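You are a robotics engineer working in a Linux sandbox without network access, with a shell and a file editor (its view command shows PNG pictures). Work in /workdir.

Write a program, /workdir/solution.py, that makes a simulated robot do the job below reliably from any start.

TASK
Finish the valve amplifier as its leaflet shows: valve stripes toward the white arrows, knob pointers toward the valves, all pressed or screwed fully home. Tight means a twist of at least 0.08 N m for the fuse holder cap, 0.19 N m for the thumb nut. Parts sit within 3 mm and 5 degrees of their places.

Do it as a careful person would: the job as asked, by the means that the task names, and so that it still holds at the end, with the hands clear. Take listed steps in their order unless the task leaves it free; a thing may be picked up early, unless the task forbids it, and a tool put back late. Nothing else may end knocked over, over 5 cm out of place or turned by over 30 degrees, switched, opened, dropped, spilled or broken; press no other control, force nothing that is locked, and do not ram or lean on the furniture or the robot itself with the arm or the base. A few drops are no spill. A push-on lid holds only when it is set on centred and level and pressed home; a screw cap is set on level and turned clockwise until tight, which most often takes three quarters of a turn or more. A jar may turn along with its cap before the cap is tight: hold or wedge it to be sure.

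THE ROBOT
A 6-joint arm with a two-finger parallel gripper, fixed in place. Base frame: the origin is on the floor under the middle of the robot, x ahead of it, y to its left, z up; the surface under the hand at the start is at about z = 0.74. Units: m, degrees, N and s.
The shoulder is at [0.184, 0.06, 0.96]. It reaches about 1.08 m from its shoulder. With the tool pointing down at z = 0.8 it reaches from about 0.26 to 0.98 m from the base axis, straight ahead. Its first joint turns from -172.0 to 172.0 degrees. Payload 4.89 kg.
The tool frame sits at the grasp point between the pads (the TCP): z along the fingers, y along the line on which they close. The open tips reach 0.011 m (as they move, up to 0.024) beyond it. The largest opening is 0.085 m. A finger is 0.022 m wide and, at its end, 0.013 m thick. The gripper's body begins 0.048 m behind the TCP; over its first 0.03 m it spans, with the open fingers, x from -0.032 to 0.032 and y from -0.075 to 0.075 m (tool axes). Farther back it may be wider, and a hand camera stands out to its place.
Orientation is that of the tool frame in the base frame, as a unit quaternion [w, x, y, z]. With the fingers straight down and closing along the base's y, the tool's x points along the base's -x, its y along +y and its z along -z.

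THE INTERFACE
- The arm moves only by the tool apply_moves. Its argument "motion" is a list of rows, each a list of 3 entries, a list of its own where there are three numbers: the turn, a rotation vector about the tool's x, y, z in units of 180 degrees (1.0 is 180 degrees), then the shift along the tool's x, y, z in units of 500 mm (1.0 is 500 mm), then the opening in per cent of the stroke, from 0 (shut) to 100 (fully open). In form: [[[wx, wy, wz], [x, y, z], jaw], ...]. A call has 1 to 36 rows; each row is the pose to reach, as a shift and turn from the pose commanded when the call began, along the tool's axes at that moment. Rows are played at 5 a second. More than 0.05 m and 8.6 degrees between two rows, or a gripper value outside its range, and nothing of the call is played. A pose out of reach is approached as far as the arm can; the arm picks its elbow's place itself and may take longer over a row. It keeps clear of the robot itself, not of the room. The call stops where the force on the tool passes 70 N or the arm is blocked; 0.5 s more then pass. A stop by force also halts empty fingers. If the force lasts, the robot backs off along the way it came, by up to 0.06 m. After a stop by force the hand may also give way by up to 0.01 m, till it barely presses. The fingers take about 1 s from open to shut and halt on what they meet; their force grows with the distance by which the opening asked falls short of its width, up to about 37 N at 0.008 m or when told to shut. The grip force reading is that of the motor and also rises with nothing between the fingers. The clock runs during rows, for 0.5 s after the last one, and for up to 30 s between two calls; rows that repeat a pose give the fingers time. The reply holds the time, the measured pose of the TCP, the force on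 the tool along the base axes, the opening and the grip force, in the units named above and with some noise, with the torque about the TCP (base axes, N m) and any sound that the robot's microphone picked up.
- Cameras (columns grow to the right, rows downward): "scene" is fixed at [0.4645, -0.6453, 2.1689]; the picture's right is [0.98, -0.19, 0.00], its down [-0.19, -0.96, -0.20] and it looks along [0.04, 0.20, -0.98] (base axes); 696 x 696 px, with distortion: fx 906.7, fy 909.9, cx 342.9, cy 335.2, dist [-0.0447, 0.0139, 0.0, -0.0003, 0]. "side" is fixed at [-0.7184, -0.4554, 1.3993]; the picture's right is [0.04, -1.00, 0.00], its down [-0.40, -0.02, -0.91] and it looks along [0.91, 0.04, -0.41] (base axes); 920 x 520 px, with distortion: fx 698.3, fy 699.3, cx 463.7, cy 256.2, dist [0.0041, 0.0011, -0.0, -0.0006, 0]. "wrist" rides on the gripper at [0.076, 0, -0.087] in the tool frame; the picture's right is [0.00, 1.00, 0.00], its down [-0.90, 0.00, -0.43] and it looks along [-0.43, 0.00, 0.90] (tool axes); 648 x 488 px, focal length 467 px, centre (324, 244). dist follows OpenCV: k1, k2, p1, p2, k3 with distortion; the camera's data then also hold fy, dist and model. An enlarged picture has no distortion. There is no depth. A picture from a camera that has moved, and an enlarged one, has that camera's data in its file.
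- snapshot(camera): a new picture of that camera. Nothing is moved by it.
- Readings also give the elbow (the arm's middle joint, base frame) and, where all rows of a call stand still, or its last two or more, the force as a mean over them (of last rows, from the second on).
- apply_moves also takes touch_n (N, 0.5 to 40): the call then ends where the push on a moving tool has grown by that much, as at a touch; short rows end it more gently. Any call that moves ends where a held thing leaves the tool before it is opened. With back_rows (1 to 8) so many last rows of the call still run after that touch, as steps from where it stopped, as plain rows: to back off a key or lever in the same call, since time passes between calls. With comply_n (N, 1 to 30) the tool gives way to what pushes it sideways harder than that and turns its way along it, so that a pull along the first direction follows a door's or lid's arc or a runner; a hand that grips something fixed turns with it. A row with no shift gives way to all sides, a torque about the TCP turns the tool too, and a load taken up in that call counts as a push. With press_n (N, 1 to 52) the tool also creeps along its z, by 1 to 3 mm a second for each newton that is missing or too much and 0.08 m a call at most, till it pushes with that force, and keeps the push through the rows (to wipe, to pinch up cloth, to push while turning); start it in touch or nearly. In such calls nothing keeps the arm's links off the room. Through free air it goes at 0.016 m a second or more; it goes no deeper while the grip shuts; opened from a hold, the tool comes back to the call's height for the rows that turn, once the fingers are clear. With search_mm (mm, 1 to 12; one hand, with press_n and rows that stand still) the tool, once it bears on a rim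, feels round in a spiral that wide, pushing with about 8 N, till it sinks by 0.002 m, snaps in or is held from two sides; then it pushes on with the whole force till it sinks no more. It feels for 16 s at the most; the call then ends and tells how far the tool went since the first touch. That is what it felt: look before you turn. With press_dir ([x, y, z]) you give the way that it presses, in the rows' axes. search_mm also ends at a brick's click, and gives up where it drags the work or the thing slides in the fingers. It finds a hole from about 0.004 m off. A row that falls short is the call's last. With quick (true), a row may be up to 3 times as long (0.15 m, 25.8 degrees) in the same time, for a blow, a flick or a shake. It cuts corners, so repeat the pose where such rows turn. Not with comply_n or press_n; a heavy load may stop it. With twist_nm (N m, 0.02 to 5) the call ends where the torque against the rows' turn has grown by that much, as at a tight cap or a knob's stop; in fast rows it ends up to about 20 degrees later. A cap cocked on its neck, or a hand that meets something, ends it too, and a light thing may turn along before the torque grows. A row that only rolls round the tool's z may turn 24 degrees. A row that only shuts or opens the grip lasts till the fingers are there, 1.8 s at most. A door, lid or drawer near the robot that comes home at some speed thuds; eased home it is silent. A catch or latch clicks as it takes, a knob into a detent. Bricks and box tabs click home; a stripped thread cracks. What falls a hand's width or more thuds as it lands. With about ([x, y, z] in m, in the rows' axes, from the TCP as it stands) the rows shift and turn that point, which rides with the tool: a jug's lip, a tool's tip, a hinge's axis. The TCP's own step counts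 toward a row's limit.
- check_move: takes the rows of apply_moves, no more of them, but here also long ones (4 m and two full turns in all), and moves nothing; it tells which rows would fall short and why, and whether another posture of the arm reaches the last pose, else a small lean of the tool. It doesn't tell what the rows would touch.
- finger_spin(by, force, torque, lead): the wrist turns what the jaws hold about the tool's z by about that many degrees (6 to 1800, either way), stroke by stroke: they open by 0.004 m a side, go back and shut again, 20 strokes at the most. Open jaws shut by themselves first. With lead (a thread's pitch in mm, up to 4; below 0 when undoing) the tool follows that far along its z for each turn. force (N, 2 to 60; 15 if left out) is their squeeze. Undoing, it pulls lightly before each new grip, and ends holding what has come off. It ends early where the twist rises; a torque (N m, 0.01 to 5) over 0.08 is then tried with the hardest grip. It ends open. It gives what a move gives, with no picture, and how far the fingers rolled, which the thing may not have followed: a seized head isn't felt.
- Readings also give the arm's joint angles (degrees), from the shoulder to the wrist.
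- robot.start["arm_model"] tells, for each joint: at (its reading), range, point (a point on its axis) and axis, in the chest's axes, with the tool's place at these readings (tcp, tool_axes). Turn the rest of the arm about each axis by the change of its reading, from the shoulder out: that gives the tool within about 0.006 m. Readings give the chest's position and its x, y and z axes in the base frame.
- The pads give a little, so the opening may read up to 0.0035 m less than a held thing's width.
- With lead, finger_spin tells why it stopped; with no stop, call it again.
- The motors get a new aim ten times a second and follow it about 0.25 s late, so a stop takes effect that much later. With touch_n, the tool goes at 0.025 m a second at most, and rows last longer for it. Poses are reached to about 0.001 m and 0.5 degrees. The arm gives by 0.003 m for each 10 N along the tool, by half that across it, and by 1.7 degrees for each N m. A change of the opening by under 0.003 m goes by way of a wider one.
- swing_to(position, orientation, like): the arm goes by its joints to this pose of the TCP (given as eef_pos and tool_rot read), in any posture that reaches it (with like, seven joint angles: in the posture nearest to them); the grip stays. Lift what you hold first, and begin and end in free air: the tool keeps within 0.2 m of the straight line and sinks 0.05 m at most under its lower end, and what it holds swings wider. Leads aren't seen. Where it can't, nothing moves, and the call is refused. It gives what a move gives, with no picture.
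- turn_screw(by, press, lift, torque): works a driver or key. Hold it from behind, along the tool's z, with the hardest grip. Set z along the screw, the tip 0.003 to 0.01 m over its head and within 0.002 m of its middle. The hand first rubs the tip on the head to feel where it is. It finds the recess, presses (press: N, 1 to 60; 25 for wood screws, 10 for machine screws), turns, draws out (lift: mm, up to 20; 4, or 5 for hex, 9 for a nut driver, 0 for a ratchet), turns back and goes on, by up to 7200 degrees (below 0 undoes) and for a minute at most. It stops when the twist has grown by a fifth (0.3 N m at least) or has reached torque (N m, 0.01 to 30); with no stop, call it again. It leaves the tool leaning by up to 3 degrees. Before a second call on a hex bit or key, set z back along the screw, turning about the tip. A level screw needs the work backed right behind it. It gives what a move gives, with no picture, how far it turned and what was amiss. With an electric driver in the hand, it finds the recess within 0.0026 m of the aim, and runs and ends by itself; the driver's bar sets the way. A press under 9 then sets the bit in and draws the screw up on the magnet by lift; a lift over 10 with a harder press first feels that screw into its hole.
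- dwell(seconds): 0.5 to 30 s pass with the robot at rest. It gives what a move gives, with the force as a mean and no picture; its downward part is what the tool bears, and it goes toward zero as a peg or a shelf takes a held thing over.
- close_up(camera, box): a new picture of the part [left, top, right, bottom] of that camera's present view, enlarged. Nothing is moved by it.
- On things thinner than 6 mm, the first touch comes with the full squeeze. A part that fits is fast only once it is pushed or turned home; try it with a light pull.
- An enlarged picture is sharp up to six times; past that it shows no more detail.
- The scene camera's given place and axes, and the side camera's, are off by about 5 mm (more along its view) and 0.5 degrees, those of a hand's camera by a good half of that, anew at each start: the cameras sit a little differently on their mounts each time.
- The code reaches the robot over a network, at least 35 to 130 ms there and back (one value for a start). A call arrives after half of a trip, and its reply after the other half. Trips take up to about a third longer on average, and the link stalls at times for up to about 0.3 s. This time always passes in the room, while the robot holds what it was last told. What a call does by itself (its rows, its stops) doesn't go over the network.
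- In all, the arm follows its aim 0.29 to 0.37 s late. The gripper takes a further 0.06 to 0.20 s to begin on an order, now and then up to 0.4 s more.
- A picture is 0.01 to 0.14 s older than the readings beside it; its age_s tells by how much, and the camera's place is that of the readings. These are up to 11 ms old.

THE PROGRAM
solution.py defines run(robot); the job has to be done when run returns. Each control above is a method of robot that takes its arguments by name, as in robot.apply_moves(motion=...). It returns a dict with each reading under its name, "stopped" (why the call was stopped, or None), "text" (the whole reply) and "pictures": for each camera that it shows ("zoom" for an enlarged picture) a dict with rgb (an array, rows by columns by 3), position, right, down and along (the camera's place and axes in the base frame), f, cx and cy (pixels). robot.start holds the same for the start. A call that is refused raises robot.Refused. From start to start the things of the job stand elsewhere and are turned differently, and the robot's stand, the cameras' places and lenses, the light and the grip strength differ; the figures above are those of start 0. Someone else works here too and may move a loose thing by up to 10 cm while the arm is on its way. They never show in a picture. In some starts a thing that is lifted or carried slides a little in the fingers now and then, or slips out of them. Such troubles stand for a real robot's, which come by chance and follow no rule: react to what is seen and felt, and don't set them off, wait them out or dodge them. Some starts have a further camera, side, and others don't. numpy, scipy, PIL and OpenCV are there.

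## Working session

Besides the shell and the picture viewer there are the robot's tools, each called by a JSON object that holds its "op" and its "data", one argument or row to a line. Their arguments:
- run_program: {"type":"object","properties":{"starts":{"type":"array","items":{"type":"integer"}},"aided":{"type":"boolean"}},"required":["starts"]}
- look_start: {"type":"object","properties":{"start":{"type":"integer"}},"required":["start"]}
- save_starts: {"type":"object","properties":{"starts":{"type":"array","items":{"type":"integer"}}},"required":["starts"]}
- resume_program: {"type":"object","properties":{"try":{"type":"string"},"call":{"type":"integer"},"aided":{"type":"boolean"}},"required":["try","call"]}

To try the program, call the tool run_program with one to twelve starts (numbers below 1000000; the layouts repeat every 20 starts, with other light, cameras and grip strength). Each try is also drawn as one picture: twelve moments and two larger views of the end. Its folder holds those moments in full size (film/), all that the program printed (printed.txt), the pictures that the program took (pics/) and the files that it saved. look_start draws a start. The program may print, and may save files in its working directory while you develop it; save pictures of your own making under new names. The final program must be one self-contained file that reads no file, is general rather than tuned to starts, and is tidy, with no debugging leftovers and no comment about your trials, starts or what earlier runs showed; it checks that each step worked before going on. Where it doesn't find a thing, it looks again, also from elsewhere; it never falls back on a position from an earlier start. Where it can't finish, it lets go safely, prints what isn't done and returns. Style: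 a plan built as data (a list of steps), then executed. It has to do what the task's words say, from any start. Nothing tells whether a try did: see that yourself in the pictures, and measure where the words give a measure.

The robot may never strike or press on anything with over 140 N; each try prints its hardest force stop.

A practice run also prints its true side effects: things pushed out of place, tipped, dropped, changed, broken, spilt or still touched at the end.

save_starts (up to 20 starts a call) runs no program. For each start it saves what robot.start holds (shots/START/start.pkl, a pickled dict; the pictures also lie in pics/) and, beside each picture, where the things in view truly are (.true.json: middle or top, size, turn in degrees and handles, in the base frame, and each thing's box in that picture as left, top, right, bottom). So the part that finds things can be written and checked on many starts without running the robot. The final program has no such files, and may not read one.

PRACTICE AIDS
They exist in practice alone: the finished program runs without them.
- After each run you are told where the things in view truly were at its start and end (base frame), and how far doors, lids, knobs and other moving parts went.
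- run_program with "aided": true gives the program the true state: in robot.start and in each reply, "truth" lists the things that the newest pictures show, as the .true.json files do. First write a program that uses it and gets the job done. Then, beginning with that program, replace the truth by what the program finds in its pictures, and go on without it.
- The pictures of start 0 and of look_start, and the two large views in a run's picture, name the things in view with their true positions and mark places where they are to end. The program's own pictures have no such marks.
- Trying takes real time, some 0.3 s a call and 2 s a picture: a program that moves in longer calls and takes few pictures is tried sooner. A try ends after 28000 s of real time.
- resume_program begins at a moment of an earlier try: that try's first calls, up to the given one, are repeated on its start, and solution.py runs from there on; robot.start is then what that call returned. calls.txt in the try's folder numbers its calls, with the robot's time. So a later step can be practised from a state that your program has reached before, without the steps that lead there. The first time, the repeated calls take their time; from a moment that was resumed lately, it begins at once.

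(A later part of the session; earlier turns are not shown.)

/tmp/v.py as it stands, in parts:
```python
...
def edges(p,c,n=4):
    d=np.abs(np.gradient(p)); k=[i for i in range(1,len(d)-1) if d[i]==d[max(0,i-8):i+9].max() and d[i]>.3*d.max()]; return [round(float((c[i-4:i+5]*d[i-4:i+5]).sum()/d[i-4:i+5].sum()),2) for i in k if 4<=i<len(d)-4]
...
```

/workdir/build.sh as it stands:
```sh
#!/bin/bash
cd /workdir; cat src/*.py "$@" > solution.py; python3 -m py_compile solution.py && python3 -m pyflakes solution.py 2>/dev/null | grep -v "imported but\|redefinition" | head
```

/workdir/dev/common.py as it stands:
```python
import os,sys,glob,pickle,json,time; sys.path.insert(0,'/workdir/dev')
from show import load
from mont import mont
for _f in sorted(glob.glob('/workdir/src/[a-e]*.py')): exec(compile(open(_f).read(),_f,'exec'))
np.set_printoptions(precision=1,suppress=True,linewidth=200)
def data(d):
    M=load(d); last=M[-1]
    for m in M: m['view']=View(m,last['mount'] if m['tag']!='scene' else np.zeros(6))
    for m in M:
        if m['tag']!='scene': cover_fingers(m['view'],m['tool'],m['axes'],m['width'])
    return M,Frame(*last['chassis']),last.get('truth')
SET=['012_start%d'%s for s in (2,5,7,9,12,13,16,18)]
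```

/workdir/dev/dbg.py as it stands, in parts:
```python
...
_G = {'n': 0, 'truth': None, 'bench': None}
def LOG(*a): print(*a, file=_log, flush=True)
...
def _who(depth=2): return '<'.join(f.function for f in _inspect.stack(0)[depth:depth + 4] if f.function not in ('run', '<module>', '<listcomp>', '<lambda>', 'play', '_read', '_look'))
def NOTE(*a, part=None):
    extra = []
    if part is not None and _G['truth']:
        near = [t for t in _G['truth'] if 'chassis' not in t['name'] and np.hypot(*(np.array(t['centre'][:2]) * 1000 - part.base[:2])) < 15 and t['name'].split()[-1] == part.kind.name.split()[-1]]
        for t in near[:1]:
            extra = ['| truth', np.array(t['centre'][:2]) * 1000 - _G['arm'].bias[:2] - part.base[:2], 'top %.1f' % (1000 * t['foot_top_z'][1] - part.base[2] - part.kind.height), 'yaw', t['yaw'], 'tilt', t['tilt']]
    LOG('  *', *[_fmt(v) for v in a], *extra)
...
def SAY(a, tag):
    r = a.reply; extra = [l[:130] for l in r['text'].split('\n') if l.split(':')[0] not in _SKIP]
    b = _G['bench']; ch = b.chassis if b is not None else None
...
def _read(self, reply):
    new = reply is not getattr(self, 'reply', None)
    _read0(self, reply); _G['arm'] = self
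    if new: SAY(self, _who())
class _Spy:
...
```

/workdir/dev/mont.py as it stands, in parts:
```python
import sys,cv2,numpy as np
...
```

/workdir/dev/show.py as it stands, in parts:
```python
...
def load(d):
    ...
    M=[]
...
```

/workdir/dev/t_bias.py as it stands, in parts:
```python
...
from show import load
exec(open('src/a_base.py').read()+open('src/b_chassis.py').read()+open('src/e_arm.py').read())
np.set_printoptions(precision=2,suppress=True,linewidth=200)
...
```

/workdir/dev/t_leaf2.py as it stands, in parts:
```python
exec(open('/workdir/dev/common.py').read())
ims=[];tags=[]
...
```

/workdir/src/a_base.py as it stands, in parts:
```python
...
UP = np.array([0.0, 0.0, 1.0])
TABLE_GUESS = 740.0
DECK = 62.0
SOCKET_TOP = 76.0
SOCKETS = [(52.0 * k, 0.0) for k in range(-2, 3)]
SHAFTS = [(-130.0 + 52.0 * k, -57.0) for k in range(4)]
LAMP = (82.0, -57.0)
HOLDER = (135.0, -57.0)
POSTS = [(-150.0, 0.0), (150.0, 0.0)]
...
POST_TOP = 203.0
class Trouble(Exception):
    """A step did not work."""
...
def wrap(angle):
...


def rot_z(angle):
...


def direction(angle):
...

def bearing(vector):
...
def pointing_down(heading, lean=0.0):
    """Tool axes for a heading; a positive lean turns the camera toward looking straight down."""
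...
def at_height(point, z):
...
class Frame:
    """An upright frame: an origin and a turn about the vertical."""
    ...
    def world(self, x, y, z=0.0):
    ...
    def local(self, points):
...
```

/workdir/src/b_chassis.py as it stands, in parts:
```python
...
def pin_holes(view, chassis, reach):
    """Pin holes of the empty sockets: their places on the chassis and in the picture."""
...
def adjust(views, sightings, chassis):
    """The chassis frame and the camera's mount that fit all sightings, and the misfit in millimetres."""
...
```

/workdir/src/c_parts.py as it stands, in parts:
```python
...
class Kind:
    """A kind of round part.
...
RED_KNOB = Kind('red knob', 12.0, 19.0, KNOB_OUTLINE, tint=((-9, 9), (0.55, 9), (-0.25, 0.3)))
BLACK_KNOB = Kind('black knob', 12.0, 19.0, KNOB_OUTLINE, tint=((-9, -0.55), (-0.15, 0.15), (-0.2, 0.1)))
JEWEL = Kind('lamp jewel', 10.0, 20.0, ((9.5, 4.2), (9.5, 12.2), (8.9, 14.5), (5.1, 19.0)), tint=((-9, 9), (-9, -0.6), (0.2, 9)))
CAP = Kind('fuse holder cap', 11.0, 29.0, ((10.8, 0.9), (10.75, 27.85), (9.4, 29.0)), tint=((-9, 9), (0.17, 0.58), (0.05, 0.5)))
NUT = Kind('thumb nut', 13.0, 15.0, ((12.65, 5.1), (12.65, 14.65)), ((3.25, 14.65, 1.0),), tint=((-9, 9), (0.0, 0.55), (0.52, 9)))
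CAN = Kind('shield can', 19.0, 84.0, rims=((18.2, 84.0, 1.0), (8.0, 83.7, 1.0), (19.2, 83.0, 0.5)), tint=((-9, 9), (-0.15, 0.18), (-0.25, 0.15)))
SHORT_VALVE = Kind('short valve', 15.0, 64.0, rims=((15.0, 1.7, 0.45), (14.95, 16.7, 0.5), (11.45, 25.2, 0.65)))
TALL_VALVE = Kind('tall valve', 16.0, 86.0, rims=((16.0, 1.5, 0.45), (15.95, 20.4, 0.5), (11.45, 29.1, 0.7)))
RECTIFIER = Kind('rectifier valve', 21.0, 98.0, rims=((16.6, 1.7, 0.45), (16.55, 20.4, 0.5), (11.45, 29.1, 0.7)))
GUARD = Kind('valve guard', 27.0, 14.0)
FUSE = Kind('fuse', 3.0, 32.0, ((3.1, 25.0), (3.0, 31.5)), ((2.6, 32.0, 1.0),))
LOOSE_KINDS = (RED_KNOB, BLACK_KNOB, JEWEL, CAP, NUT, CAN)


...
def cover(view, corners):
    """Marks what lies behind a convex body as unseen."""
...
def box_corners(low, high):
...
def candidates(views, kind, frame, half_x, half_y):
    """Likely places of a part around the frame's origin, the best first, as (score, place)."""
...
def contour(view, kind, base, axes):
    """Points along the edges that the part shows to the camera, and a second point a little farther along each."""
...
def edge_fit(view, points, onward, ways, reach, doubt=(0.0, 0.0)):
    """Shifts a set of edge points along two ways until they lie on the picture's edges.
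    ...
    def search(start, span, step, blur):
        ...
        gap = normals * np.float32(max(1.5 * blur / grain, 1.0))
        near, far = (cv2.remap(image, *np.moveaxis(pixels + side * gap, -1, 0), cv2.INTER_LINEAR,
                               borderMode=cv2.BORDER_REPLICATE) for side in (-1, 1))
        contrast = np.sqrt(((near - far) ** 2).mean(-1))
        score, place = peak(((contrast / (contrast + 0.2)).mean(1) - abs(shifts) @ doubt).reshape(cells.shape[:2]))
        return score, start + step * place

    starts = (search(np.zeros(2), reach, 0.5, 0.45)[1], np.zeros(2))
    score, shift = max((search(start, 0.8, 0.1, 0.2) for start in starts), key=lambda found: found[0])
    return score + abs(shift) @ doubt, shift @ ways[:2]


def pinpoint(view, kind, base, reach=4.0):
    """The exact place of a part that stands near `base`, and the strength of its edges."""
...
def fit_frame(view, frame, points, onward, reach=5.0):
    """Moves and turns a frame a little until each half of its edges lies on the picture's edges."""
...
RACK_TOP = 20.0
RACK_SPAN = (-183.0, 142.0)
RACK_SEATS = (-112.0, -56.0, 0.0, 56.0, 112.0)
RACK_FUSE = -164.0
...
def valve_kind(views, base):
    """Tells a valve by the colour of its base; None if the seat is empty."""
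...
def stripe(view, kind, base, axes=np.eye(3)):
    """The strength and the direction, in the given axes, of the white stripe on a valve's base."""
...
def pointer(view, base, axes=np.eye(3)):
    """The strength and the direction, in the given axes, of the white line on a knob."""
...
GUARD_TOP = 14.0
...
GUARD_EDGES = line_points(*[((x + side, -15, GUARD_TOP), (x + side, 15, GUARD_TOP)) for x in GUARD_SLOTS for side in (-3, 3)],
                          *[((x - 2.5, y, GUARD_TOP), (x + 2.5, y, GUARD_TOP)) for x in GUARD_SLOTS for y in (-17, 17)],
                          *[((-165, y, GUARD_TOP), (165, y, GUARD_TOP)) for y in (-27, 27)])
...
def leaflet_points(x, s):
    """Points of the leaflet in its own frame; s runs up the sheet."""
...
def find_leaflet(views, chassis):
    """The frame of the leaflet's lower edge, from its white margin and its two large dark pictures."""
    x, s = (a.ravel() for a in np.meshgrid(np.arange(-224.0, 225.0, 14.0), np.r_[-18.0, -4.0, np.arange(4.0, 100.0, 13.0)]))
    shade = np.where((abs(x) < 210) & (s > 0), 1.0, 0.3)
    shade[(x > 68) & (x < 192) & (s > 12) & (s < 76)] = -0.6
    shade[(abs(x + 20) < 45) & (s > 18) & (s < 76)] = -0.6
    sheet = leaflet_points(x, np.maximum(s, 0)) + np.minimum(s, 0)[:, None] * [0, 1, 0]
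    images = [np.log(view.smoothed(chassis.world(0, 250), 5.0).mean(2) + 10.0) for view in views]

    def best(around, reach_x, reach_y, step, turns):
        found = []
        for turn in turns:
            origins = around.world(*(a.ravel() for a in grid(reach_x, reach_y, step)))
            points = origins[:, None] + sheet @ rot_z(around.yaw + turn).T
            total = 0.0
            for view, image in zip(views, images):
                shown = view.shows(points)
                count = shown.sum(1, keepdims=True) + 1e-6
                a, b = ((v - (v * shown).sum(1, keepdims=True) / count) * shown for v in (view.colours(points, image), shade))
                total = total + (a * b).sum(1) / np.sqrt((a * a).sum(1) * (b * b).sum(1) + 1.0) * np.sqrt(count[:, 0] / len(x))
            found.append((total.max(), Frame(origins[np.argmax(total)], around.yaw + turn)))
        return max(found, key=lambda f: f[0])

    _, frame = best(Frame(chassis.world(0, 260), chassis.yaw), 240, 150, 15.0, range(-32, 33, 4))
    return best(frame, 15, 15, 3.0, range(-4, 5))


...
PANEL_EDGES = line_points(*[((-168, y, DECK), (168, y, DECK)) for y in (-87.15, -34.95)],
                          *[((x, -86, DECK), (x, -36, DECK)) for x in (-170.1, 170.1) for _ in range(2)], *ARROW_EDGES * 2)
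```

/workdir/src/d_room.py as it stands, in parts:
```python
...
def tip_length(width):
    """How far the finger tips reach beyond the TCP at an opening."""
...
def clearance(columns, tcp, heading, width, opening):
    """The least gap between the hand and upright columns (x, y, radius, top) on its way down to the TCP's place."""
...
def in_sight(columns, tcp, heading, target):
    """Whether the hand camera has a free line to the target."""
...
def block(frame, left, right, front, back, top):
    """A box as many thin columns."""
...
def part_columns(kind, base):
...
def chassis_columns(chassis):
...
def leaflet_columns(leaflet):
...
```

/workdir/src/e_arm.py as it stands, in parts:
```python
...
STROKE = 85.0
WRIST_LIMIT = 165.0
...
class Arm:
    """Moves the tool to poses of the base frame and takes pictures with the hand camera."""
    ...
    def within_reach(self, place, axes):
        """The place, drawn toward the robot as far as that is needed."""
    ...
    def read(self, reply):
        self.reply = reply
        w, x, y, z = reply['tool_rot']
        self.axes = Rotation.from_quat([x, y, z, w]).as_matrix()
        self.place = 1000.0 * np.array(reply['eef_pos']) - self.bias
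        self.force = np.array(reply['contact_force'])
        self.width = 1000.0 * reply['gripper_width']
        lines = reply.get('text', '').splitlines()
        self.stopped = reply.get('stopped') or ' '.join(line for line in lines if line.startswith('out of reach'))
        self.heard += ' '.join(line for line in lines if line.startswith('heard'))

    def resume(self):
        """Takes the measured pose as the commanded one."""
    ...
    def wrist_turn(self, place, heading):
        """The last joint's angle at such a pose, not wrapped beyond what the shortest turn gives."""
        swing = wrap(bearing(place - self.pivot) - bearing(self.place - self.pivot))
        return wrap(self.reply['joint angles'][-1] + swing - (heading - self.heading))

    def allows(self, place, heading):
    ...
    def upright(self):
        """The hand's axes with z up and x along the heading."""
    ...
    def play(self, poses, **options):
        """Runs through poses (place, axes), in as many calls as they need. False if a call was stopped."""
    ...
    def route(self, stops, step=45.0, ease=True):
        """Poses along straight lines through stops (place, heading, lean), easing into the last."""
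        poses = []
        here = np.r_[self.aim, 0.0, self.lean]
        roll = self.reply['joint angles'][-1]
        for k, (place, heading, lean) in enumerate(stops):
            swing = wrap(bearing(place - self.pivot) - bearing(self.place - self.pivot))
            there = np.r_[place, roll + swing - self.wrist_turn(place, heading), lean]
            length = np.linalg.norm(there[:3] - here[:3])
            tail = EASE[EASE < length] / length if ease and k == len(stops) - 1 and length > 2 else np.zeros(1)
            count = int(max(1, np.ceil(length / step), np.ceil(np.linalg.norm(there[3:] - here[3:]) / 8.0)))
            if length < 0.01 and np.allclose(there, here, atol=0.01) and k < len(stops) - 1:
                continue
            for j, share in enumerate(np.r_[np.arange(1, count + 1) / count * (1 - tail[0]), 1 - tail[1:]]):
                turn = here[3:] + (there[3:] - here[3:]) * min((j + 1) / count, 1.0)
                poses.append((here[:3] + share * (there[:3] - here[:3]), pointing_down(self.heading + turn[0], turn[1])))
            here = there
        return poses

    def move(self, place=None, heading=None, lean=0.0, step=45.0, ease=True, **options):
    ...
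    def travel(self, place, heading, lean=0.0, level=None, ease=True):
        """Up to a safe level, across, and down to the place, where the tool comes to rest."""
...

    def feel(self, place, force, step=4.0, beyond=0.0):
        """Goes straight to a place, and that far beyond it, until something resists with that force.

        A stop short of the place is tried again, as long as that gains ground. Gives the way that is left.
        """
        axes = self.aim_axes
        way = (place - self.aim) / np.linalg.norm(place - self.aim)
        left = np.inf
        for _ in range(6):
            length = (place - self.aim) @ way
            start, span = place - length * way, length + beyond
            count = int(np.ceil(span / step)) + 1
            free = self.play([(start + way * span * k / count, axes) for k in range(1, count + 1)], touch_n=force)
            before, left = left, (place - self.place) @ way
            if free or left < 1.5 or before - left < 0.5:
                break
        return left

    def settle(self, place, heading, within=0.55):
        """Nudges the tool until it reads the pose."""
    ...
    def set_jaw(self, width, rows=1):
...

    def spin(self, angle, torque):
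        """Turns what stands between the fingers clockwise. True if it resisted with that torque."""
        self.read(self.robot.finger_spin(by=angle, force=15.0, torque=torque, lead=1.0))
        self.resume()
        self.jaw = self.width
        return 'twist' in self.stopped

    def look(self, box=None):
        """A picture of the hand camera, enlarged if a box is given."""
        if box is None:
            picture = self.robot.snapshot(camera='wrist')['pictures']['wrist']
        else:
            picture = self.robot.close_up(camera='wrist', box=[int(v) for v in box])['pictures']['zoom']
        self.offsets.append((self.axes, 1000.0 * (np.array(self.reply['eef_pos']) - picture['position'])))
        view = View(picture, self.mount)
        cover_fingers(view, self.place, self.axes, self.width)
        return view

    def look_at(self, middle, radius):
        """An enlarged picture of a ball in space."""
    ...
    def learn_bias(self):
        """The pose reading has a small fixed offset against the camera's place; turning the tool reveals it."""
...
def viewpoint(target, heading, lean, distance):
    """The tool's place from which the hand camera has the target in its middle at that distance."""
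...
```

```bash
cd /workdir; python3 - <<'E'
s=open('src/c_parts.py').read()
s=s.replace("LOOSE_KINDS = (RED_KNOB, BLACK_KNOB, JEWEL, CAP, NUT, CAN)\n","BARE_FUSE = Kind('fuse', 3.0, 32.0, rims=((2.9, 0.0, 0.45), (2.9, -0.2, 0.45), (2.85, 6.25, 0.4), (2.85, 25.0, 0.4), (2.6, 31.8, 1.0)))\n")
s=s.replace("    _, frame = best(Frame(chassis.world(0, 260), chassis.yaw), 240, 150, 15.0, range(-32, 33, 4))","    _, frame = best(Frame(chassis.world(0, 280), chassis.yaw), 240, 135, 15.0, range(-36, 37, 4))")
open('src/c_parts.py','w').write(s)

s=open('src/e_arm.py').read()
old=s[s.index("    def spin(self"):s.index("    def look(self")]
new='''    def search(self, force):
        """Feels round in a spiral until the held part sinks into its fitting."""
        self.play([(self.aim, self.aim_axes)] * 2, press_n=force, search_mm=5.0)
        self.resume()

    def turn(self, angle, step, sink=0.0, **options):
        """Turns the tool clockwise while it sinks by that much. False if it was stopped."""
        shares = np.linspace(0, 1, int(np.ceil(angle / step)) + 1)[1:]
        return self.play([(self.aim - UP * sink * k, pointing_down(self.heading - angle * k)) for k in shares], **options)

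'''
s=s.replace(old,new)
s=s.replace("        self.force = np.array(reply['contact_force'])\n","        self.force = np.array(reply['contact_force'])\n        self.twist = reply['wrist_torque'][2]\n        self.roll = reply['joint angles'][-1]\n")
s=s.replace("return wrap(self.reply['joint angles'][-1] + swing - (heading - self.heading))","return wrap(self.roll + swing - (heading - self.heading))")
s=s.replace("        roll = self.reply['joint angles'][-1]\n        for k","        for k").replace("there = np.r_[place, roll + swing","there = np.r_[place, self.roll + swing")
s=s.replace("        self.heard += ' '.join(line for line in lines if line.startswith('heard'))","        self.heard += ''.join(line + ' ' for line in lines if line.startswith('heard'))")
s=s.replace("        way = (place - self.aim) / np.linalg.norm(place - self.aim)\n        left = np.inf","        left = np.inf")
s=s.replace("    def feel(self, place, force, step=4.0, beyond=0.0):\n        \"\"\"Goes straight to a place,","    def feel(self, place, force, step=4.0, beyond=0.0, way=-UP):\n        \"\"\"Goes straight down to a place,")
s=s.replace("            start, span = place - length * way, length + beyond\n","            start, span = place - length * way, max(length + beyond, 0.0)\n")
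open('src/e_arm.py','w').write(s)
E
cat > src/f_bench.py <<'E'


# ---------------------------------------------------------------- the bench

SAFE_LEVEL = 245.0
LOOSE_STOCK = {RED_KNOB: 2, BLACK_KNOB: 2, JEWEL: 1, CAP: 1, NUT: 2, CAN: 2}
RACK_STOCK = {SHORT_VALVE: 2, TALL_VALVE: 2, RECTIFIER: 1, FUSE: 1}
# Views as (x, y on the chassis, heading from its back, lean, distance).
CHASSIS_VIEWS = ((0, 0, 0, 0, 320), (-90, 0, 0, 0, 320), (-30, -90, 80, 0, 320), (30, 70, 80, 10, 320),
                 (0, 0, 30, 25, 320), (90, 0, 0, -12, 370), (-20, 70, -90, 0, 320), (20, -90, -90, 15, 320))
LEAFLET_VIEW = (0, 330, 0, -5, 600)
LOOSE_VIEWS = ((270, 40, -90, 5, 520), (290, -40, 0, 0, 450), (290, 150, 0, 0, 450))
MORE_LOOSE_VIEWS = ((250, -110, 70, 15, 380), (250, 210, 70, 15, 380), (380, 40, 70, 15, 420))
RACK_VIEWS = ((-300, 50, 80, 10, 470), (-320, 20, 0, 5, 520), (-300, 50, -80, 10, 520))


class Part:
    """A part: the middle of its base, and the direction of its stripe or pointer if it has one."""

    def __init__(self, kind, base, mark=None):
        self.kind, self.base, self.mark = kind, base, mark


class Bench:
    """What is known of the things on the table, and the looks that keep it up to date.

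    `parts` wait on the table or in the rack, `stock` counts how many of each kind there should be,
    and `fitted` are on the chassis, in its frame.
    """

    def __init__(self, arm):
        self.arm = arm
        self.chassis = self.rack = self.guard = self.leaflet = None
        self.parts, self.fitted, self.vacated = [], [], []
        self.stock = {**LOOSE_STOCK, **RACK_STOCK}
        self.level = SAFE_LEVEL

    @property
    def back(self):
        return self.chassis.yaw + 90.0

    @property
    def table(self):
        return TABLE_GUESS if self.chassis is None else self.chassis.origin[2]

    def go(self, place, heading, lean=0.0, ease=True):
        self.arm.travel(place, heading, lean, self.table + self.level, ease)

    def see(self, target, heading, lean, distance):
        """A picture of the target, taken from a safe height."""
        place = viewpoint(target, heading, lean, distance)
        place[2] = max(place[2], self.table + self.level)
        place = self.arm.within_reach(place, pointing_down(heading, lean))
        roll = self.arm.wrist_turn(place, heading)
        self.go(place, heading + roll - np.clip(roll, -WRIST_LIMIT, WRIST_LIMIT), lean, ease=False)
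        return self.arm.look()

    def see_from(self, x, y, turn, lean, distance):
        return self.see(self.chassis.world(x, y), self.back + turn, lean, distance)

    def columns(self, around, radius=12.0):
        """Everything that the hand could meet, except what stands right at a place."""
        columns = [chassis_columns(self.chassis), leaflet_columns(self.leaflet), block(self.rack, *RACK_SPAN, -30, 30, RACK_TOP)]
        columns += [part_columns(part.kind, part.base) for part in self.parts]
        columns += [part_columns(part.kind, self.chassis.world(*part.base)) for part in self.fitted]
        if self.guard is not None:
            columns.append(block(self.guard, -168, 168, -27, 27, GUARD_TOP))
        columns = np.vstack(columns)
        return columns[(np.hypot(*(columns[:, :2] - around[:2]).T) > radius) | (columns[:, 2] == 0)]

    def hide_furniture(self, view):
        """Marks the chassis, what is on it and the leaflet as not to be searched."""
        boxes = [((-182, -91, 0), (182, 103, DECK)), ((-152, 47, DECK), (157, 103, 112))]
        boxes += [((x - 6, y - 6, DECK), (x + 6, y + 6, POST_TOP)) for x, y in POSTS]
        for part in self.fitted:
            half = np.array([168 if part.kind is GUARD else part.kind.radius, part.kind.radius, 0])
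            boxes.append((part.base - half, part.base + half + UP * part.kind.height))
        for low, high in boxes:
            cover(view, self.chassis.world(*box_corners(low, high).T))
        if self.leaflet is not None:
            cover(view, self.leaflet.world(*leaflet_points(np.array([-210, 210, 210, -210]), np.array([0, 0, 297, 297])).T))
        return view

    def survey(self):
        self.find_chassis()
        views = [self.see_from(*place) for place in LOOSE_VIEWS + (LEAFLET_VIEW,) + RACK_VIEWS[:1]]
        score, self.leaflet = find_leaflet([self.hide_furniture(view) for view in views], self.chassis)
        NOTE('leaflet', score, self.chassis.local(self.leaflet.origin), wrap(self.leaflet.yaw - self.chassis.yaw))
        self.find_rack(views[-1])
        self.find_guard(views[-1])
        self.find_loose(views[:3])

    def find_chassis(self):
        """Finds the bare chassis and, from its pin holes, the hand camera's true mount."""
        arm = self.arm
        pictures = [arm.robot.start['pictures'][name] for name in ('scene', 'wrist')]
        for swing in (-35, 70, -35, None):
            for _, guess in sorted((spot_chassis(View(picture)) for picture in pictures), key=lambda found: -found[0]):
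                _, chassis = spot_chassis(self.see(guess.world(0, 0, DECK), guess.yaw + 90, 10, 420))
                if self.calibrate(chassis):
                    return
            if swing is not None:
                self.go(arm.pivot + rot_z(swing) @ (arm.aim - arm.pivot), arm.heading + swing, ease=False)
                pictures = [arm.robot.snapshot(camera=name)['pictures'][name] for name in ('scene', 'wrist')]
        raise Trouble('the chassis was not found')

    def calibrate(self, chassis):
        views = []
        for x, y, turn, lean, distance in CHASSIS_VIEWS:
            views.append(self.see(chassis.world(x, y, SOCKET_TOP), chassis.yaw + 90 + turn, lean, distance))
            if len(views) == 1 and len(pin_holes(views[0], chassis, 16)[0]) < 24:
                return False
        for reach in (16, 2):
            chassis, mount, error = adjust(views, [pin_holes(view, chassis, reach) for view in views], chassis)
        if error > 0.4:
            return False
        self.chassis, self.arm.mount = chassis, mount
        self.arm.learn_bias()
        return True

    def panel_fits(self, view):
        points, onward = (self.chassis.world(*edges.T) for edges in PANEL_EDGES)
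        score, shift = edge_fit(view, points, onward, self.chassis.axes.T, 3.0)
        NOTE('panel', score, shift @ self.chassis.axes)
        return score > 0.55 and np.linalg.norm(shift) < 1.0

    def check_chassis(self):
        """Makes sure that the chassis is where it was, or finds it anew."""
        if self.panel_fits(self.arm.look()):
            return
        for turn in (0, 30, -30):
            view = self.see_from(0, 60, turn, 10, 480)
            if self.panel_fits(view):
                return
            score, chassis = fit_frame(view, Frame(at_height(spot_chassis(view)[1].origin, self.table), spot_chassis(view)[1].yaw), *PANEL_EDGES, reach=8.0)
            NOTE('chassis anew', score, self.chassis.local(chassis.origin), wrap(chassis.yaw - self.chassis.yaw))
            if score > 0.55:
                self.chassis = chassis
                return
        raise Trouble('the chassis was not found again')

    def missing(self, kinds):
        return [kind for kind in kinds if sum(part.kind is kind for part in self.parts) < self.stock[kind]]

    def find_loose(self, views=None):
        """Finds the parts that stand on the table, with more looks if any is missing."""
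        views = views or [self.see_from(*place) for place in LOOSE_VIEWS]
        area = Frame(self.chassis.world(290, 40), self.chassis.yaw)
        for more in ((), MORE_LOOSE_VIEWS):
            views = [self.hide_furniture(view) for view in views + [self.see_from(*place) for place in more]]
            self.parts = [part for part in self.parts if part.kind not in LOOSE_STOCK]
            for kind in self.missing(LOOSE_STOCK):
                found = candidates(views, kind, area, 220, 300)[:self.stock[kind]]
                NOTE(kind.name, [(round(score, 2), self.chassis.local(base)[:2]) for score, base in found])
                self.parts += [Part(kind, base) for score, base in found if score > 0.5]
            if not self.missing(LOOSE_STOCK):
                return

    def find_rack(self, view=None):
        """Finds the rack and what stands in it, with more looks if anything is missing."""
        for place in RACK_VIEWS:
            score, self.rack = find_rack(view or self.see_from(*place), Frame(self.chassis.world(-270, 40), self.back))
            view = None
            NOTE('rack', score)
            views = [self.see(self.rack.world(-20, 0, 30), self.rack.yaw + turn, -8, 350) for turn in (40, -40)]
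            self.parts = [part for part in self.parts if part.kind not in RACK_STOCK]
            self.parts += [Part(FUSE, self.rack.world(RACK_FUSE, 0, 4.0))] * self.stock[FUSE]
            for seat in RACK_SEATS:
                base = self.rack.world(seat, 0, RACK_TOP)
                kind = valve_kind(views, base)
                if kind in self.missing(RACK_STOCK):
                    fits = [pinpoint(seen, kind, base, 2.5) for seen in views]
                    strength, mark = max(stripe(seen, kind, fit[1]) for seen, fit in zip(views, fits))
                    NOTE(kind.name, np.array([10 * fit[0] for fit in fits]), strength, wrap(mark - self.rack.yaw - 180))
                    self.parts.append(Part(kind, base, mark))
            if not self.missing(RACK_STOCK):
                return

    def find_guard(self, view=None):
        for place in RACK_VIEWS:
            score, guard = find_guard(view or self.see_from(*place), Frame(self.chassis.world(-360, 40), self.back), 200, range(-40, 41, 4))
            view = None
            NOTE('guard', score)
            if score > 0.45:
                self.guard = guard
                return
        self.guard = None
E
cat > src/g_job.py <<'E'


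# ---------------------------------------------------------------- handling the parts

class Grip:
    """How a kind of part is held and sent home.

    tips, width: the finger tips' height over the part's base, and the part's width there.
    seat: the base's height over the table when the part is home, or on the start of its thread.
    lead: how much higher it meets its fitting; below: how far it reaches down from its base.
    push: the force in newtons under which it snaps home, if it does.
    mark: the direction that its stripe or pointer has to take, from the chassis' back.
    """

    def __init__(self, tips, width, seat, lead, push=None, below=0.0, mark=None):
        self.tips, self.width, self.seat, self.lead, self.push = tips, width, seat, lead, push
        self.below, self.mark = below, mark
        self.height = tips + tip_length(width)
        self.opening = min(width + 12.0, STROKE)


class Thread:
    """How far a part sinks until it is tight, the turn per row of a stroke, and the twist in N m to give it."""

    def __init__(self, depth, step, twist):
        self.depth, self.step, self.twist = depth, step, twist


KNOB_GRIP = Grip(9, 24, 65.5, 10.5, push=12, mark=0)
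GRIPS = {SHORT_VALVE: Grip(28, 28, 76.5, 13, push=19, below=13, mark=180),
         TALL_VALVE: Grip(46, 32, 76.5, 13, push=19, below=13, mark=180),
         RECTIFIER: Grip(44, 42, 76.5, 13, push=19, below=13, mark=180),
         CAN: Grip(50, 38, 62, 79, push=10), RED_KNOB: KNOB_GRIP, BLACK_KNOB: KNOB_GRIP,
         JEWEL: Grip(6, 20, 62, 12, push=19), FUSE: Grip(19, 6, 65, 16),
         CAP: Grip(11, 22, 75, 22), NUT: Grip(3, 25.5, 195.5, 8), GUARD: Grip(2.5, 54, 175, 17)}
THREADS = {CAP: Thread(3.1, 4.0, 0.13), NUT: Thread(6.2, 8.0, 0.25)}
PITCH = 1.0
KNOBS = (RED_KNOB, BLACK_KNOB)
VALVES = (SHORT_VALVE, TALL_VALVE, RECTIFIER)
LEAST_ROOM, AMPLE_ROOM = 2.0, 9.0
HOVER = 35.0
LIGHT_TOUCH, SEATED_TWIST = 4.0, 0.11
FAINT_EDGES, FAINT_MARK = 0.33, 0.2
ATTEMPTS = 6


def focus_height(kind):
    """The height over a part's base at which its telling edges are."""
    return 10.0 if kind in VALVES else kind.height if kind in (CAN, FUSE) else kind.height / 2


def read_mark(view, kind, base, axes=np.eye(3)):
    return pointer(view, base, axes) if kind in KNOBS else stripe(view, kind, base, axes)


class Fitter:
    """Takes parts from the bench and fits them.

    `held` is the part in the hand, in the hand's upright axes; `source` is the place and heading it was taken at.
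    """

    def __init__(self, robot):
        self.arm = Arm(robot)
        self.bench = Bench(self.arm)
        self.held = self.source = None

    # ------------------------------------------------------------ choosing headings

    def room(self, kind, base, headings):
        """The room that the hand has at each heading, with a part of this kind at that place."""
        grip = GRIPS[kind]
        tcp, columns = base + UP * grip.height, self.bench.columns(base)
        return np.array([clearance(columns, tcp, heading, grip.width, grip.opening) if self.arm.allows(tcp, heading) else -99.0
                         for heading in headings])

    def seat(self, kind, spot):
        return self.bench.chassis.world(*spot, GRIPS[kind].seat)

    def sight(self, kind, base, headings):
        """Whether the hand camera sees a part at that place from just above it, at each heading."""
        columns = self.bench.columns(base)
        return np.array([in_sight(columns, base + UP * (kind.height + HOVER), heading, base + UP * kind.height / 2)
                         for heading in headings])

    def best_heading(self, kind, base):
        headings = self.bench.back + np.arange(-180.0, 180.0, 5.0)
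        room = self.room(kind, base, headings)
        best = np.argmax(np.minimum(room, AMPLE_ROOM) + 3 * self.sight(kind, base, headings) - 0.01 * abs(headings - self.bench.back))
        return room[best], headings[best]

    def way_to_take(self, part, spot):
        """The room that is left, and the heading at which to take a part so that it can also be fitted."""
        kind, grip = part.kind, GRIPS[part.kind]
        if grip.mark is None:
            return self.best_heading(kind, part.base)
        turns = np.arange(-165.0, 180.0, 30.0) if kind in KNOBS else np.arange(-70.0, 71.0, 5.0)
        headings = part.mark - grip.mark + turns
        room = np.minimum(self.room(kind, part.base, headings), self.room(kind, self.seat(kind, spot), self.bench.back + turns))
        ease = 3 * self.sight(kind, part.base, headings) - 0.01 * abs(turns) if kind in KNOBS else -0.08 * abs(turns)
        best = np.argmax(np.minimum(room, AMPLE_ROOM) + ease)
        return room[best], headings[best]

    def free_stroke(self, kind, base):
        """The widest clockwise stroke that the hand can sweep at a place: its first heading and its angle."""
        headings = self.bench.back + np.arange(180.0, -181.0, -2.5)
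        runs, count = ndimage.label(self.room(kind, base, headings) > 3.0)
        if not count:
            raise Trouble('there is no room to turn the %s' % kind.name)
        widest = headings[runs == 1 + np.argmax(np.bincount(runs)[1:])]
        return widest[0], widest[0] - widest[-1]

    # ------------------------------------------------------------ taking and putting down

    def inspect(self, part, reach):
        """Looks closely at a part that stands under the hand."""
        kind = part.kind
        view = self.arm.look_at(part.base + UP * focus_height(kind), max(kind.radius, 10) + 12 + reach)
        score, base = pinpoint(view, kind, part.base, reach)
        NOTE('inspect', kind.name, score, base - part.base, part=Part(kind, base))
        if score < FAINT_EDGES:
            raise Trouble('the %s is not where it was seen' % kind.name)
        part.base = base
        if GRIPS[kind].mark is not None:
            strength, mark = read_mark(view, kind, base)
            NOTE('mark', strength, mark, part.mark)
            if strength > FAINT_MARK:
                part.mark = mark
            elif part.mark is None:
                raise Trouble('the mark on the %s does not show' % kind.name)

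    def take(self, kind, spot):
        arm, bench = self.arm, self.bench
        parts = [part for part in bench.parts if part.kind is kind]
        if not parts:
            raise Trouble('no %s was found' % kind.name)
        part = max(parts, key=lambda p: self.best_heading(kind, p.base)[0]) if kind in LOOSE_STOCK else parts[0]
        arm.jaw = GRIPS[kind].opening
        if kind in LOOSE_STOCK:
            bench.go(at_height(part.base, bench.table + bench.level), self.best_heading(kind, part.base)[1], ease=False)
            self.inspect(part, 6.0)
        elif kind in VALVES:
            heading = max(part.mark + 180 + np.array([35.0, -35.0]), key=lambda h: abs(wrap(h - bench.rack.yaw)))
            bench.go(at_height(part.base, bench.table + 165), heading, ease=False)
            self.inspect(part, 3.0)
        room, heading = self.way_to_take(part, spot)
        NOTE('way', room, wrap(heading - bench.back))
        if room < LEAST_ROOM and kind in KNOBS:
            headings = part.mark + np.arange(15.0, 360.0, 30.0)
            self.grasp(part, headings[np.argmax(self.room(kind, part.base, headings))])
            base = self.roomy_spot()
            part = self.put_down(base, self.best_heading(kind, base)[1])
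            self.inspect(part, 4.0)
            room, heading = self.way_to_take(part, spot)
            NOTE('way', room, wrap(heading - bench.back))
        if room < 0:
            raise Trouble('there is no room to take the %s' % kind.name)
        self.grasp(part, heading)

    def close_on(self, kind, base, heading):
        """Lowers the open fingers round a part and shuts them."""
        arm, grip = self.arm, GRIPS[kind]
        tcp = base + UP * grip.height
        arm.settle(at_height(tcp, arm.aim[2]), heading)
        if arm.feel(tcp, 6.0) > 3.0:
            raise Trouble('the fingers met something beside the %s' % kind.name)
        arm.settle(tcp, heading)
        arm.set_jaw(0.0, rows=2)
        if not -4.0 < arm.width - grip.width < 3.0:
            raise Trouble('the fingers missed the %s' % kind.name)
        self.source = (base, heading)

    def grasp(self, part, heading):
        arm, bench, kind, grip = self.arm, self.bench, part.kind, GRIPS[part.kind]
        arm.jaw = grip.opening
        bench.go(part.base + UP * (kind.height + HOVER), heading)
        self.inspect(part, 3.0)
        self.close_on(kind, part.base, heading)
        axes = arm.upright
        self.held = Part(kind, (part.base - arm.place) @ axes * [1, 0, 1], None if part.mark is None else part.mark - bearing(axes[:, 0]))
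        bench.parts.remove(part)
        bench.stock[kind] -= 1
        if kind in LOOSE_STOCK:
            bench.vacated.append(part.base)
        bench.level = max(SAFE_LEVEL, POST_TOP + 25 + grip.height + grip.below)
        self.measure_hold(kind, (3.0, 0.0), (0.0, 0.0))
        arm.move(arm.aim + UP * (grip.below + 20), step=6.0, ease=False)

    def measure_hold(self, kind, reach, doubt):
        """Finds from a picture how the part sits in the fingers, across them and along them."""
        arm, held, axes = self.arm, self.held, self.arm.upright
        base = arm.place + axes @ held.base
        view = arm.look_at(base + UP * focus_height(kind), max(kind.radius, 10) + 14 + 0.4 * reach[1])
        score, shift = edge_fit(view, *contour(view, kind, base, axes), axes.T[[0, 2]], reach, doubt)
        NOTE('hold', kind.name, score, held.base, shift @ axes, part=Part(kind, base + shift))
        if score < FAINT_EDGES:
            raise Trouble('the %s does not sit straight in the fingers' % kind.name)
        held.base = held.base + shift @ axes
        if held.mark is not None:
            strength, mark = read_mark(view, kind, base + shift, axes)
            NOTE('mark', strength, wrap(mark), wrap(held.mark))
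            if strength > FAINT_MARK:
                held.mark = mark

    def follow_slide(self):
        """Finds how far the held part has slid on the way."""
        kind = self.held.kind
        if kind is GUARD:
            self.measure_guard()
        else:
            self.measure_hold(BARE_FUSE if kind is FUSE else kind, (4.0, min(kind.height, 22.0)), (0.03, 0.008))

    def tcp_for(self, base, heading):
        return base - rot_z(heading) @ self.held.base

    def lower(self, home, give):
        """Lowers the held part until it is within `give` of the tool's place `home`, feeling for the way in."""
        arm = self.arm
        for _ in range(2):
            left = arm.feel(home, LIGHT_TOUCH, 2.0 if self.held.kind is CAN else 1.0, beyond=4.0)
            NOTE('lowered', self.held.kind.name, left, arm.heard)
            if left < give or 'snap' in arm.heard:
                return home
            arm.search(8.0)
            NOTE('searched', arm.place - home, arm.heard)
            home = at_height(arm.place, home[2])
            if arm.place[2] - home[2] < give or 'snap' in arm.heard:
                return home
        raise Trouble('the %s did not go in' % self.held.kind.name)

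    def let_go(self):
        """Opens the fingers and lifts them off the part."""
        arm, kind = self.arm, self.held.kind
        clear = kind.height + self.held.base[2] + tip_length(GRIPS[kind].width) + 12
        self.held, self.bench.level = None, SAFE_LEVEL
        arm.set_jaw(GRIPS[kind].opening, rows=2)
        arm.move(arm.aim + UP * clear, step=10.0)

    def roomy_spot(self):
        """The roomiest spot among and between the places where parts have stood."""
        bench = self.bench
        known = np.array([part.base for part in bench.parts if part.kind in LOOSE_STOCK] + bench.vacated)
        spots = ((known[:, None] + known) / 2).reshape(-1, 3)
        columns = bench.columns(np.zeros(3))
        gaps = np.linalg.norm(spots[:, None, :2] - columns[:, :2], axis=2) - columns[:, 2] - 0.7 * (columns[:, 3] - bench.table).clip(0, 100)
        return spots[np.argmax(gaps.min(1))]

    def put_down(self, base, heading):
        """Stands the held part on the table or in its seat of the rack."""
        arm, bench, held = self.arm, self.bench, self.held
        bench.go(self.tcp_for(base, heading) + UP * 40, heading)
        if held.kind in RACK_STOCK:
            arm.heard = ''
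            self.lower(self.tcp_for(base, heading), 7.0)
        else:
            arm.feel(self.tcp_for(base, heading), LIGHT_TOUCH, step=2.0, beyond=12.0)
        self.let_go()
        part = Part(held.kind, base, None if held.mark is None else held.mark + heading)
        if held.kind is GUARD:
            bench.guard = Frame(base, part.mark)
        else:
            bench.parts.append(part)
            bench.stock[held.kind] += 1
        return part

    # ------------------------------------------------------------ fitting

    def fit_heading(self, spot):
        kind, grip = self.held.kind, GRIPS[self.held.kind]
        if kind is GUARD:
            headings = self.bench.chassis.yaw - self.held.mark + np.array([0.0, 180.0])
            return min(headings, key=lambda h: abs(self.arm.wrist_turn(self.seat(kind, spot), h)))
        if kind in THREADS:
            return self.free_stroke(kind, self.seat(kind, spot) - UP * THREADS[kind].depth)[0]
        if grip.mark is None:
            return self.best_heading(kind, self.seat(kind, spot))[1]
        return self.bench.back + grip.mark - self.held.mark

    def set_on(self, spot):
        """Carries the held part to its fitting and lowers it into it. Gives the tool's place with the part home."""
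        arm, bench, kind, grip = self.arm, self.bench, self.held.kind, GRIPS[self.held.kind]
        heading = self.fit_heading(spot)
        bench.go(at_height(self.tcp_for(self.seat(kind, spot), heading), bench.table + bench.level), heading, ease=False)
        bench.check_chassis()
        heading = self.fit_heading(spot)
        bench.go(self.tcp_for(self.seat(kind, spot), heading) + UP * (grip.lead + 24), heading)
        self.follow_slide()
        heading = self.fit_heading(spot)
        home = self.tcp_for(self.seat(kind, spot), heading)
        NOTE('room', self.room(kind, self.seat(kind, spot), [heading]), wrap(heading - bench.back))
        arm.move(home + UP * (grip.lead + 4), heading, step=4.0)
        arm.settle(home + UP * (grip.lead + 4), heading)
        arm.heard = ''
        return self.lower(home, 3.5 if grip.push is None else 8.0)

    def gap(self, kind, base):
        """How far a part under the hand stands above the place where it should be, and the direction of its mark."""
        view = self.arm.look_at(base + UP * focus_height(kind), max(kind.radius, 10) + 18)
        reach, doubt = ((2.5, 10.0), (0.02, 0.01)) if kind is FUSE else ((1.0, 14.0), (0.0, 0.005))
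        score, shift = edge_fit(view, *contour(view, kind, base, np.eye(3)), np.array([self.arm.upright[:, 1], UP]), reach, doubt)
        strength, mark = (0.0, None) if GRIPS[kind].mark is None else read_mark(view, kind, base + shift)
        NOTE('gap', kind.name, score, shift, strength, None if mark is None else wrap(mark - self.bench.back - GRIPS[kind].mark), part=Part(kind, base + shift))
        if score < FAINT_EDGES:
            raise Trouble('the %s is not in its place' % kind.name)
        return shift[2], mark if strength > FAINT_MARK else None

    def press(self, kind, base):
        """Presses on a part's top with the shut fingers."""
        arm = self.arm
        over, top = arm.aim, base + UP * (kind.height + tip_length(0.0))
        arm.move(at_height(top, max(over[2], top[2] + 25)))
        arm.set_jaw(0.0)
        arm.feel(top, GRIPS[kind].push + 8, 1.0, beyond=12.0)
        arm.move(over + UP * 5, step=5.0)
        arm.set_jaw(GRIPS[kind].opening)

    def push_on(self, kind, spot):
        arm, bench, grip = self.arm, self.bench, GRIPS[kind]
        self.take(kind, spot)
        home = self.set_on(spot)
        if grip.push is not None and 'snap' not in arm.heard:
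            arm.feel(home, grip.push, 1.0, beyond=0.33 * grip.push + 5)
            NOTE('pushed', kind.name, arm.place - home, arm.heard)
        arm.move(at_height(home, arm.place[2]), ease=False)
        self.let_go()
        bench.fitted.append(Part(kind, np.array([*spot, grip.seat])))
        for _ in range(3):
            gap, mark = self.gap(kind, self.seat(kind, spot))
            if grip.push is None or gap < 1.5 and 'snap' in arm.heard:
                break
            self.press(kind, self.seat(kind, spot))

    def regrip(self, kind, place, heading):
        arm = self.arm
        arm.set_jaw(GRIPS[kind].width + 8)
        arm.move(place, heading, ease=False)
        arm.settle(place, heading)
        arm.set_jaw(0.0)
        if abs(arm.width - GRIPS[kind].width) > 3.0:
            raise Trouble('the %s is not on its thread' % kind.name)

    def screw_on(self, kind, spot):
        arm, bench, thread = self.arm, self.bench, THREADS[kind]
        tight = self.seat(kind, spot) - UP * thread.depth
        self.take(kind, spot)
        first, sweep = self.free_stroke(kind, tight)
        NOTE('stroke', wrap(first - bench.back), sweep)
        self.set_on(spot)
        self.held.base = -UP * GRIPS[kind].height
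        bench.fitted.append(Part(kind, bench.chassis.local(tight)))
        turned, resisted = 0.0, -np.inf
        while True:
            roll, left = arm.roll, max(thread.depth - PITCH * turned / 360, 0.0)
            free = arm.turn(sweep, thread.step, min(PITCH * sweep / 360, left), twist_nm=SEATED_TWIST)
            turned += arm.roll - roll
            if not free and turned - resisted < 40:
                break
            if turned > 360 * (thread.depth / PITCH + 3):
                raise Trouble('the %s does not get tight' % kind.name)
            resisted = resisted if free else turned
            self.regrip(kind, tight + UP * (GRIPS[kind].height + max(thread.depth - PITCH * turned / 360, 0.0)), first)
        NOTE('seated', kind.name, turned)
        PROBE(self, kind, tight + UP * GRIPS[kind].height, first, sweep)
        self.let_go()
        self.gap(kind, tight)

    def measure_guard(self):
        hand = Frame(self.arm.place, bearing(self.arm.upright[:, 0]))
        score, guard = fit_frame(self.arm.look(), Frame(hand.world(*self.held.base), hand.yaw + self.held.mark), *GUARD_EDGES, reach=4.0)
        NOTE('hold guard', score, hand.local(guard.origin), wrap(guard.yaw - hand.yaw))
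        if score < 0.45:
            raise Trouble('the guard does not sit straight in the fingers')
        self.held = Part(GUARD, hand.local(guard.origin), wrap(guard.yaw - hand.yaw))

    def take_guard(self):
        arm, bench, grip = self.arm, self.bench, GRIPS[GUARD]
        if bench.guard is None:
            raise Trouble('the guard was not found')
        middle = bench.guard.origin
        across = min(bench.guard.yaw + np.array([90.0, -90.0]), key=lambda h: abs(arm.wrist_turn(middle, h)))
        _, guard = find_guard(bench.see(middle + UP * GUARD_TOP, across, 5, 400), bench.guard, 120, range(-40, 41, 4))
        guard = Frame(guard.origin, min((guard.yaw, guard.yaw + 180), key=lambda h: abs(arm.wrist_turn(middle, h))))
        arm.jaw = grip.opening
        bench.go(guard.world(0, 0, grip.height + 40), guard.yaw)
        score, guard = fit_frame(arm.look(), guard, *GUARD_EDGES)
        NOTE('guard', score)
        if score < 0.5:
            raise Trouble('the guard is not where it was seen')
        self.close_on(GUARD, guard.origin, guard.yaw)
        self.held = Part(GUARD, (guard.origin - arm.place) @ arm.upright, 0.0)
        bench.guard, bench.level = None, POST_TOP + 30 + grip.height
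        arm.move(arm.aim + UP * 30, step=5.0, ease=False)

    def lay_on(self, kind, spot):
        arm, bench = self.arm, self.bench
        self.take_guard()
        self.set_on(spot)
        self.let_go()
        bench.fitted.append(Part(kind, np.array([*spot, GRIPS[kind].seat])))
        seat = Frame(self.seat(kind, spot), bench.chassis.yaw)
        score, guard = fit_frame(bench.see(seat.origin, bench.back, 15, 330), seat, *GUARD_EDGES)
        NOTE('guard on', score, seat.local(guard.origin), wrap(guard.yaw - seat.yaw))
E
cat > dev/x_seat.py <<'E'


def PROBE(f, kind, place, first, sweep):
    arm = f.arm
    if kind is CAP: return
    f.regrip(kind, place, first); out = []; _G['quiet'] = True
    for k in range(24):
        arm.play([(arm.aim, pointing_down(arm.heading - 2))] * 3)
        out.append((100 * arm.twist, arm.width))
    _G['quiet'] = False
    NOTE('profile', arm.reply['grip_force'], np.array(out)[:, 0].astype(int))
    for step in (2, 6, 20):
        res = []
        for limit in (0.2, 0.25, 0.3):
            _G['quiet'] = True
            f.regrip(kind, place, first - 7 * len(res)); t0 = arm.twist; r = arm.roll
            free = arm.turn(70, step, twist_nm=limit)
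            res.append('%.2f: %.2f %s %.0f %.2f' % (limit, t0, 'free' if free else 'STOP', arm.roll - r, arm.twist))
        _G['quiet'] = False
        NOTE('twist', step, res, 'crack' in arm.heard)

_set_on, _follow = Fitter.set_on, Fitter.follow_slide
def _off(self):
    _follow(self)
    if _G.get('offset'):
        _G['k'] = _G.get('k', 0) + 1; d = 3.0 * direction(100.0 * _G['k']); self.held.base = self.held.base + d; LOG('  * OFFSET', d)
Fitter.follow_slide = _off

def run(robot):
    f = Fitter(robot); arm, bench = f.arm, f.bench
    steps = [(f.push_on, SHORT_VALVE, SOCKETS[0]), (f.push_on, TALL_VALVE, SOCKETS[2]), (f.push_on, RECTIFIER, SOCKETS[4]),
             (f.push_on, CAN, SOCKETS[0]), (f.push_on, RED_KNOB, SHAFTS[0]), (f.push_on, BLACK_KNOB, SHAFTS[1]),
             (f.push_on, JEWEL, LAMP), (f.push_on, FUSE, HOLDER), (f.screw_on, CAP, HOLDER), (f.lay_on, GUARD, (0, 0)), (f.screw_on, NUT, POSTS[0]), (f.screw_on, NUT, POSTS[1])]
    try:
        bench.survey()
        for n, (action, *args) in enumerate(steps):
            _G['offset'] = arm.reply['grip_force'] < 99 and robot.start['truth'] and int(abs(robot.start['joint angles'][0]) * 10) % 1 == 0 and OFFSET_RUN(robot, n)
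            name = action.__name__ + ' ' + args[0].name
            for attempt in range(3):
                LOG('==', name); n = len(bench.fitted)
                try:
                    action(*args); break
                except Slipped as t:
                    print('slip', name, arm.reply['clock']); LOG('!! SLIP', name)
                    f.held = None; arm.set_jaw(60); arm.move(arm.aim + UP * 30); break
                except Trouble as t:
                    print(name, t); LOG('!! TROUBLE', t); _G['offset'] = False
                    if len(bench.fitted) > n:
                        if f.held: f.let_go()
                        break
                    if f.held is not None: arm.move(arm.aim + UP * 30, step=10); f.put_down(*f.source)
                    else: arm.set_jaw(arm.width + 5 if arm.width > 10 else 30); arm.move(arm.aim + UP * 30, step=10); bench.find_loose()
    except Exception as e:
        LOG(traceback.format_exc()); print('failed', repr(e))
E
python3 - <<'E'
import pickle
for s in (0,1,4,10): print(s,pickle.load(open('/workdir/shots/%d/start.pkl'%s,'rb'))['eef_pos'])
E
```

```text
0 [0.4028, -0.4024, 1.0497]
1 [0.535, -0.0665, 1.1032]
4 [0.3091, -0.5376, 1.1033]
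10 [0.431, -0.1605, 1.0345]
```

```bash
cd /workdir; python3 - <<'E'
s=open('dev/x_seat.py').read()
s=s.replace("arm.reply['grip_force'] < 99 and robot.start['truth'] and int(abs(robot.start['joint angles'][0]) * 10) % 1 == 0 and OFFSET_RUN(robot, n)","min(abs(robot.start['eef_pos'][0] - x) for x in (0.4028, 0.535)) < 0.002")
open('dev/x_seat.py','w').write(s)
s=open('dev/dbg.py').read()
s=s.replace("    if new: SAY(self, _who())","    if new and not _G.get('quiet'): SAY(self, _who())")
open('dev/dbg.py','w').write(s)
E
./build.sh dev/dbg.py dev/x_seat.py; python3 - <<'E'
exec(open('/workdir/dev/common.py').read())
v=View(load('015_start0')[59]); 
print(edge_fit(v,*contour(v,RED_KNOB,v.place+v.axes[:,2]*130,np.eye(3)),np.eye(3)[[0,2]],(3.0,0.0),(0.0,0.0)))
E
```

```text
(np.float64(0.18306107819080353), array([ 3.5,  0. , -0. ]))
```

```bash
cd /workdir; sed -i 's/max((search(start, 0.8, 0.1, 0.2) for start in starts)/max((search(start, np.minimum(reach, 0.8), 0.1, 0.2) for start in starts)/' src/c_parts.py; ./build.sh dev/dbg.py dev/x_seat.py
```

```text
(no output)
```

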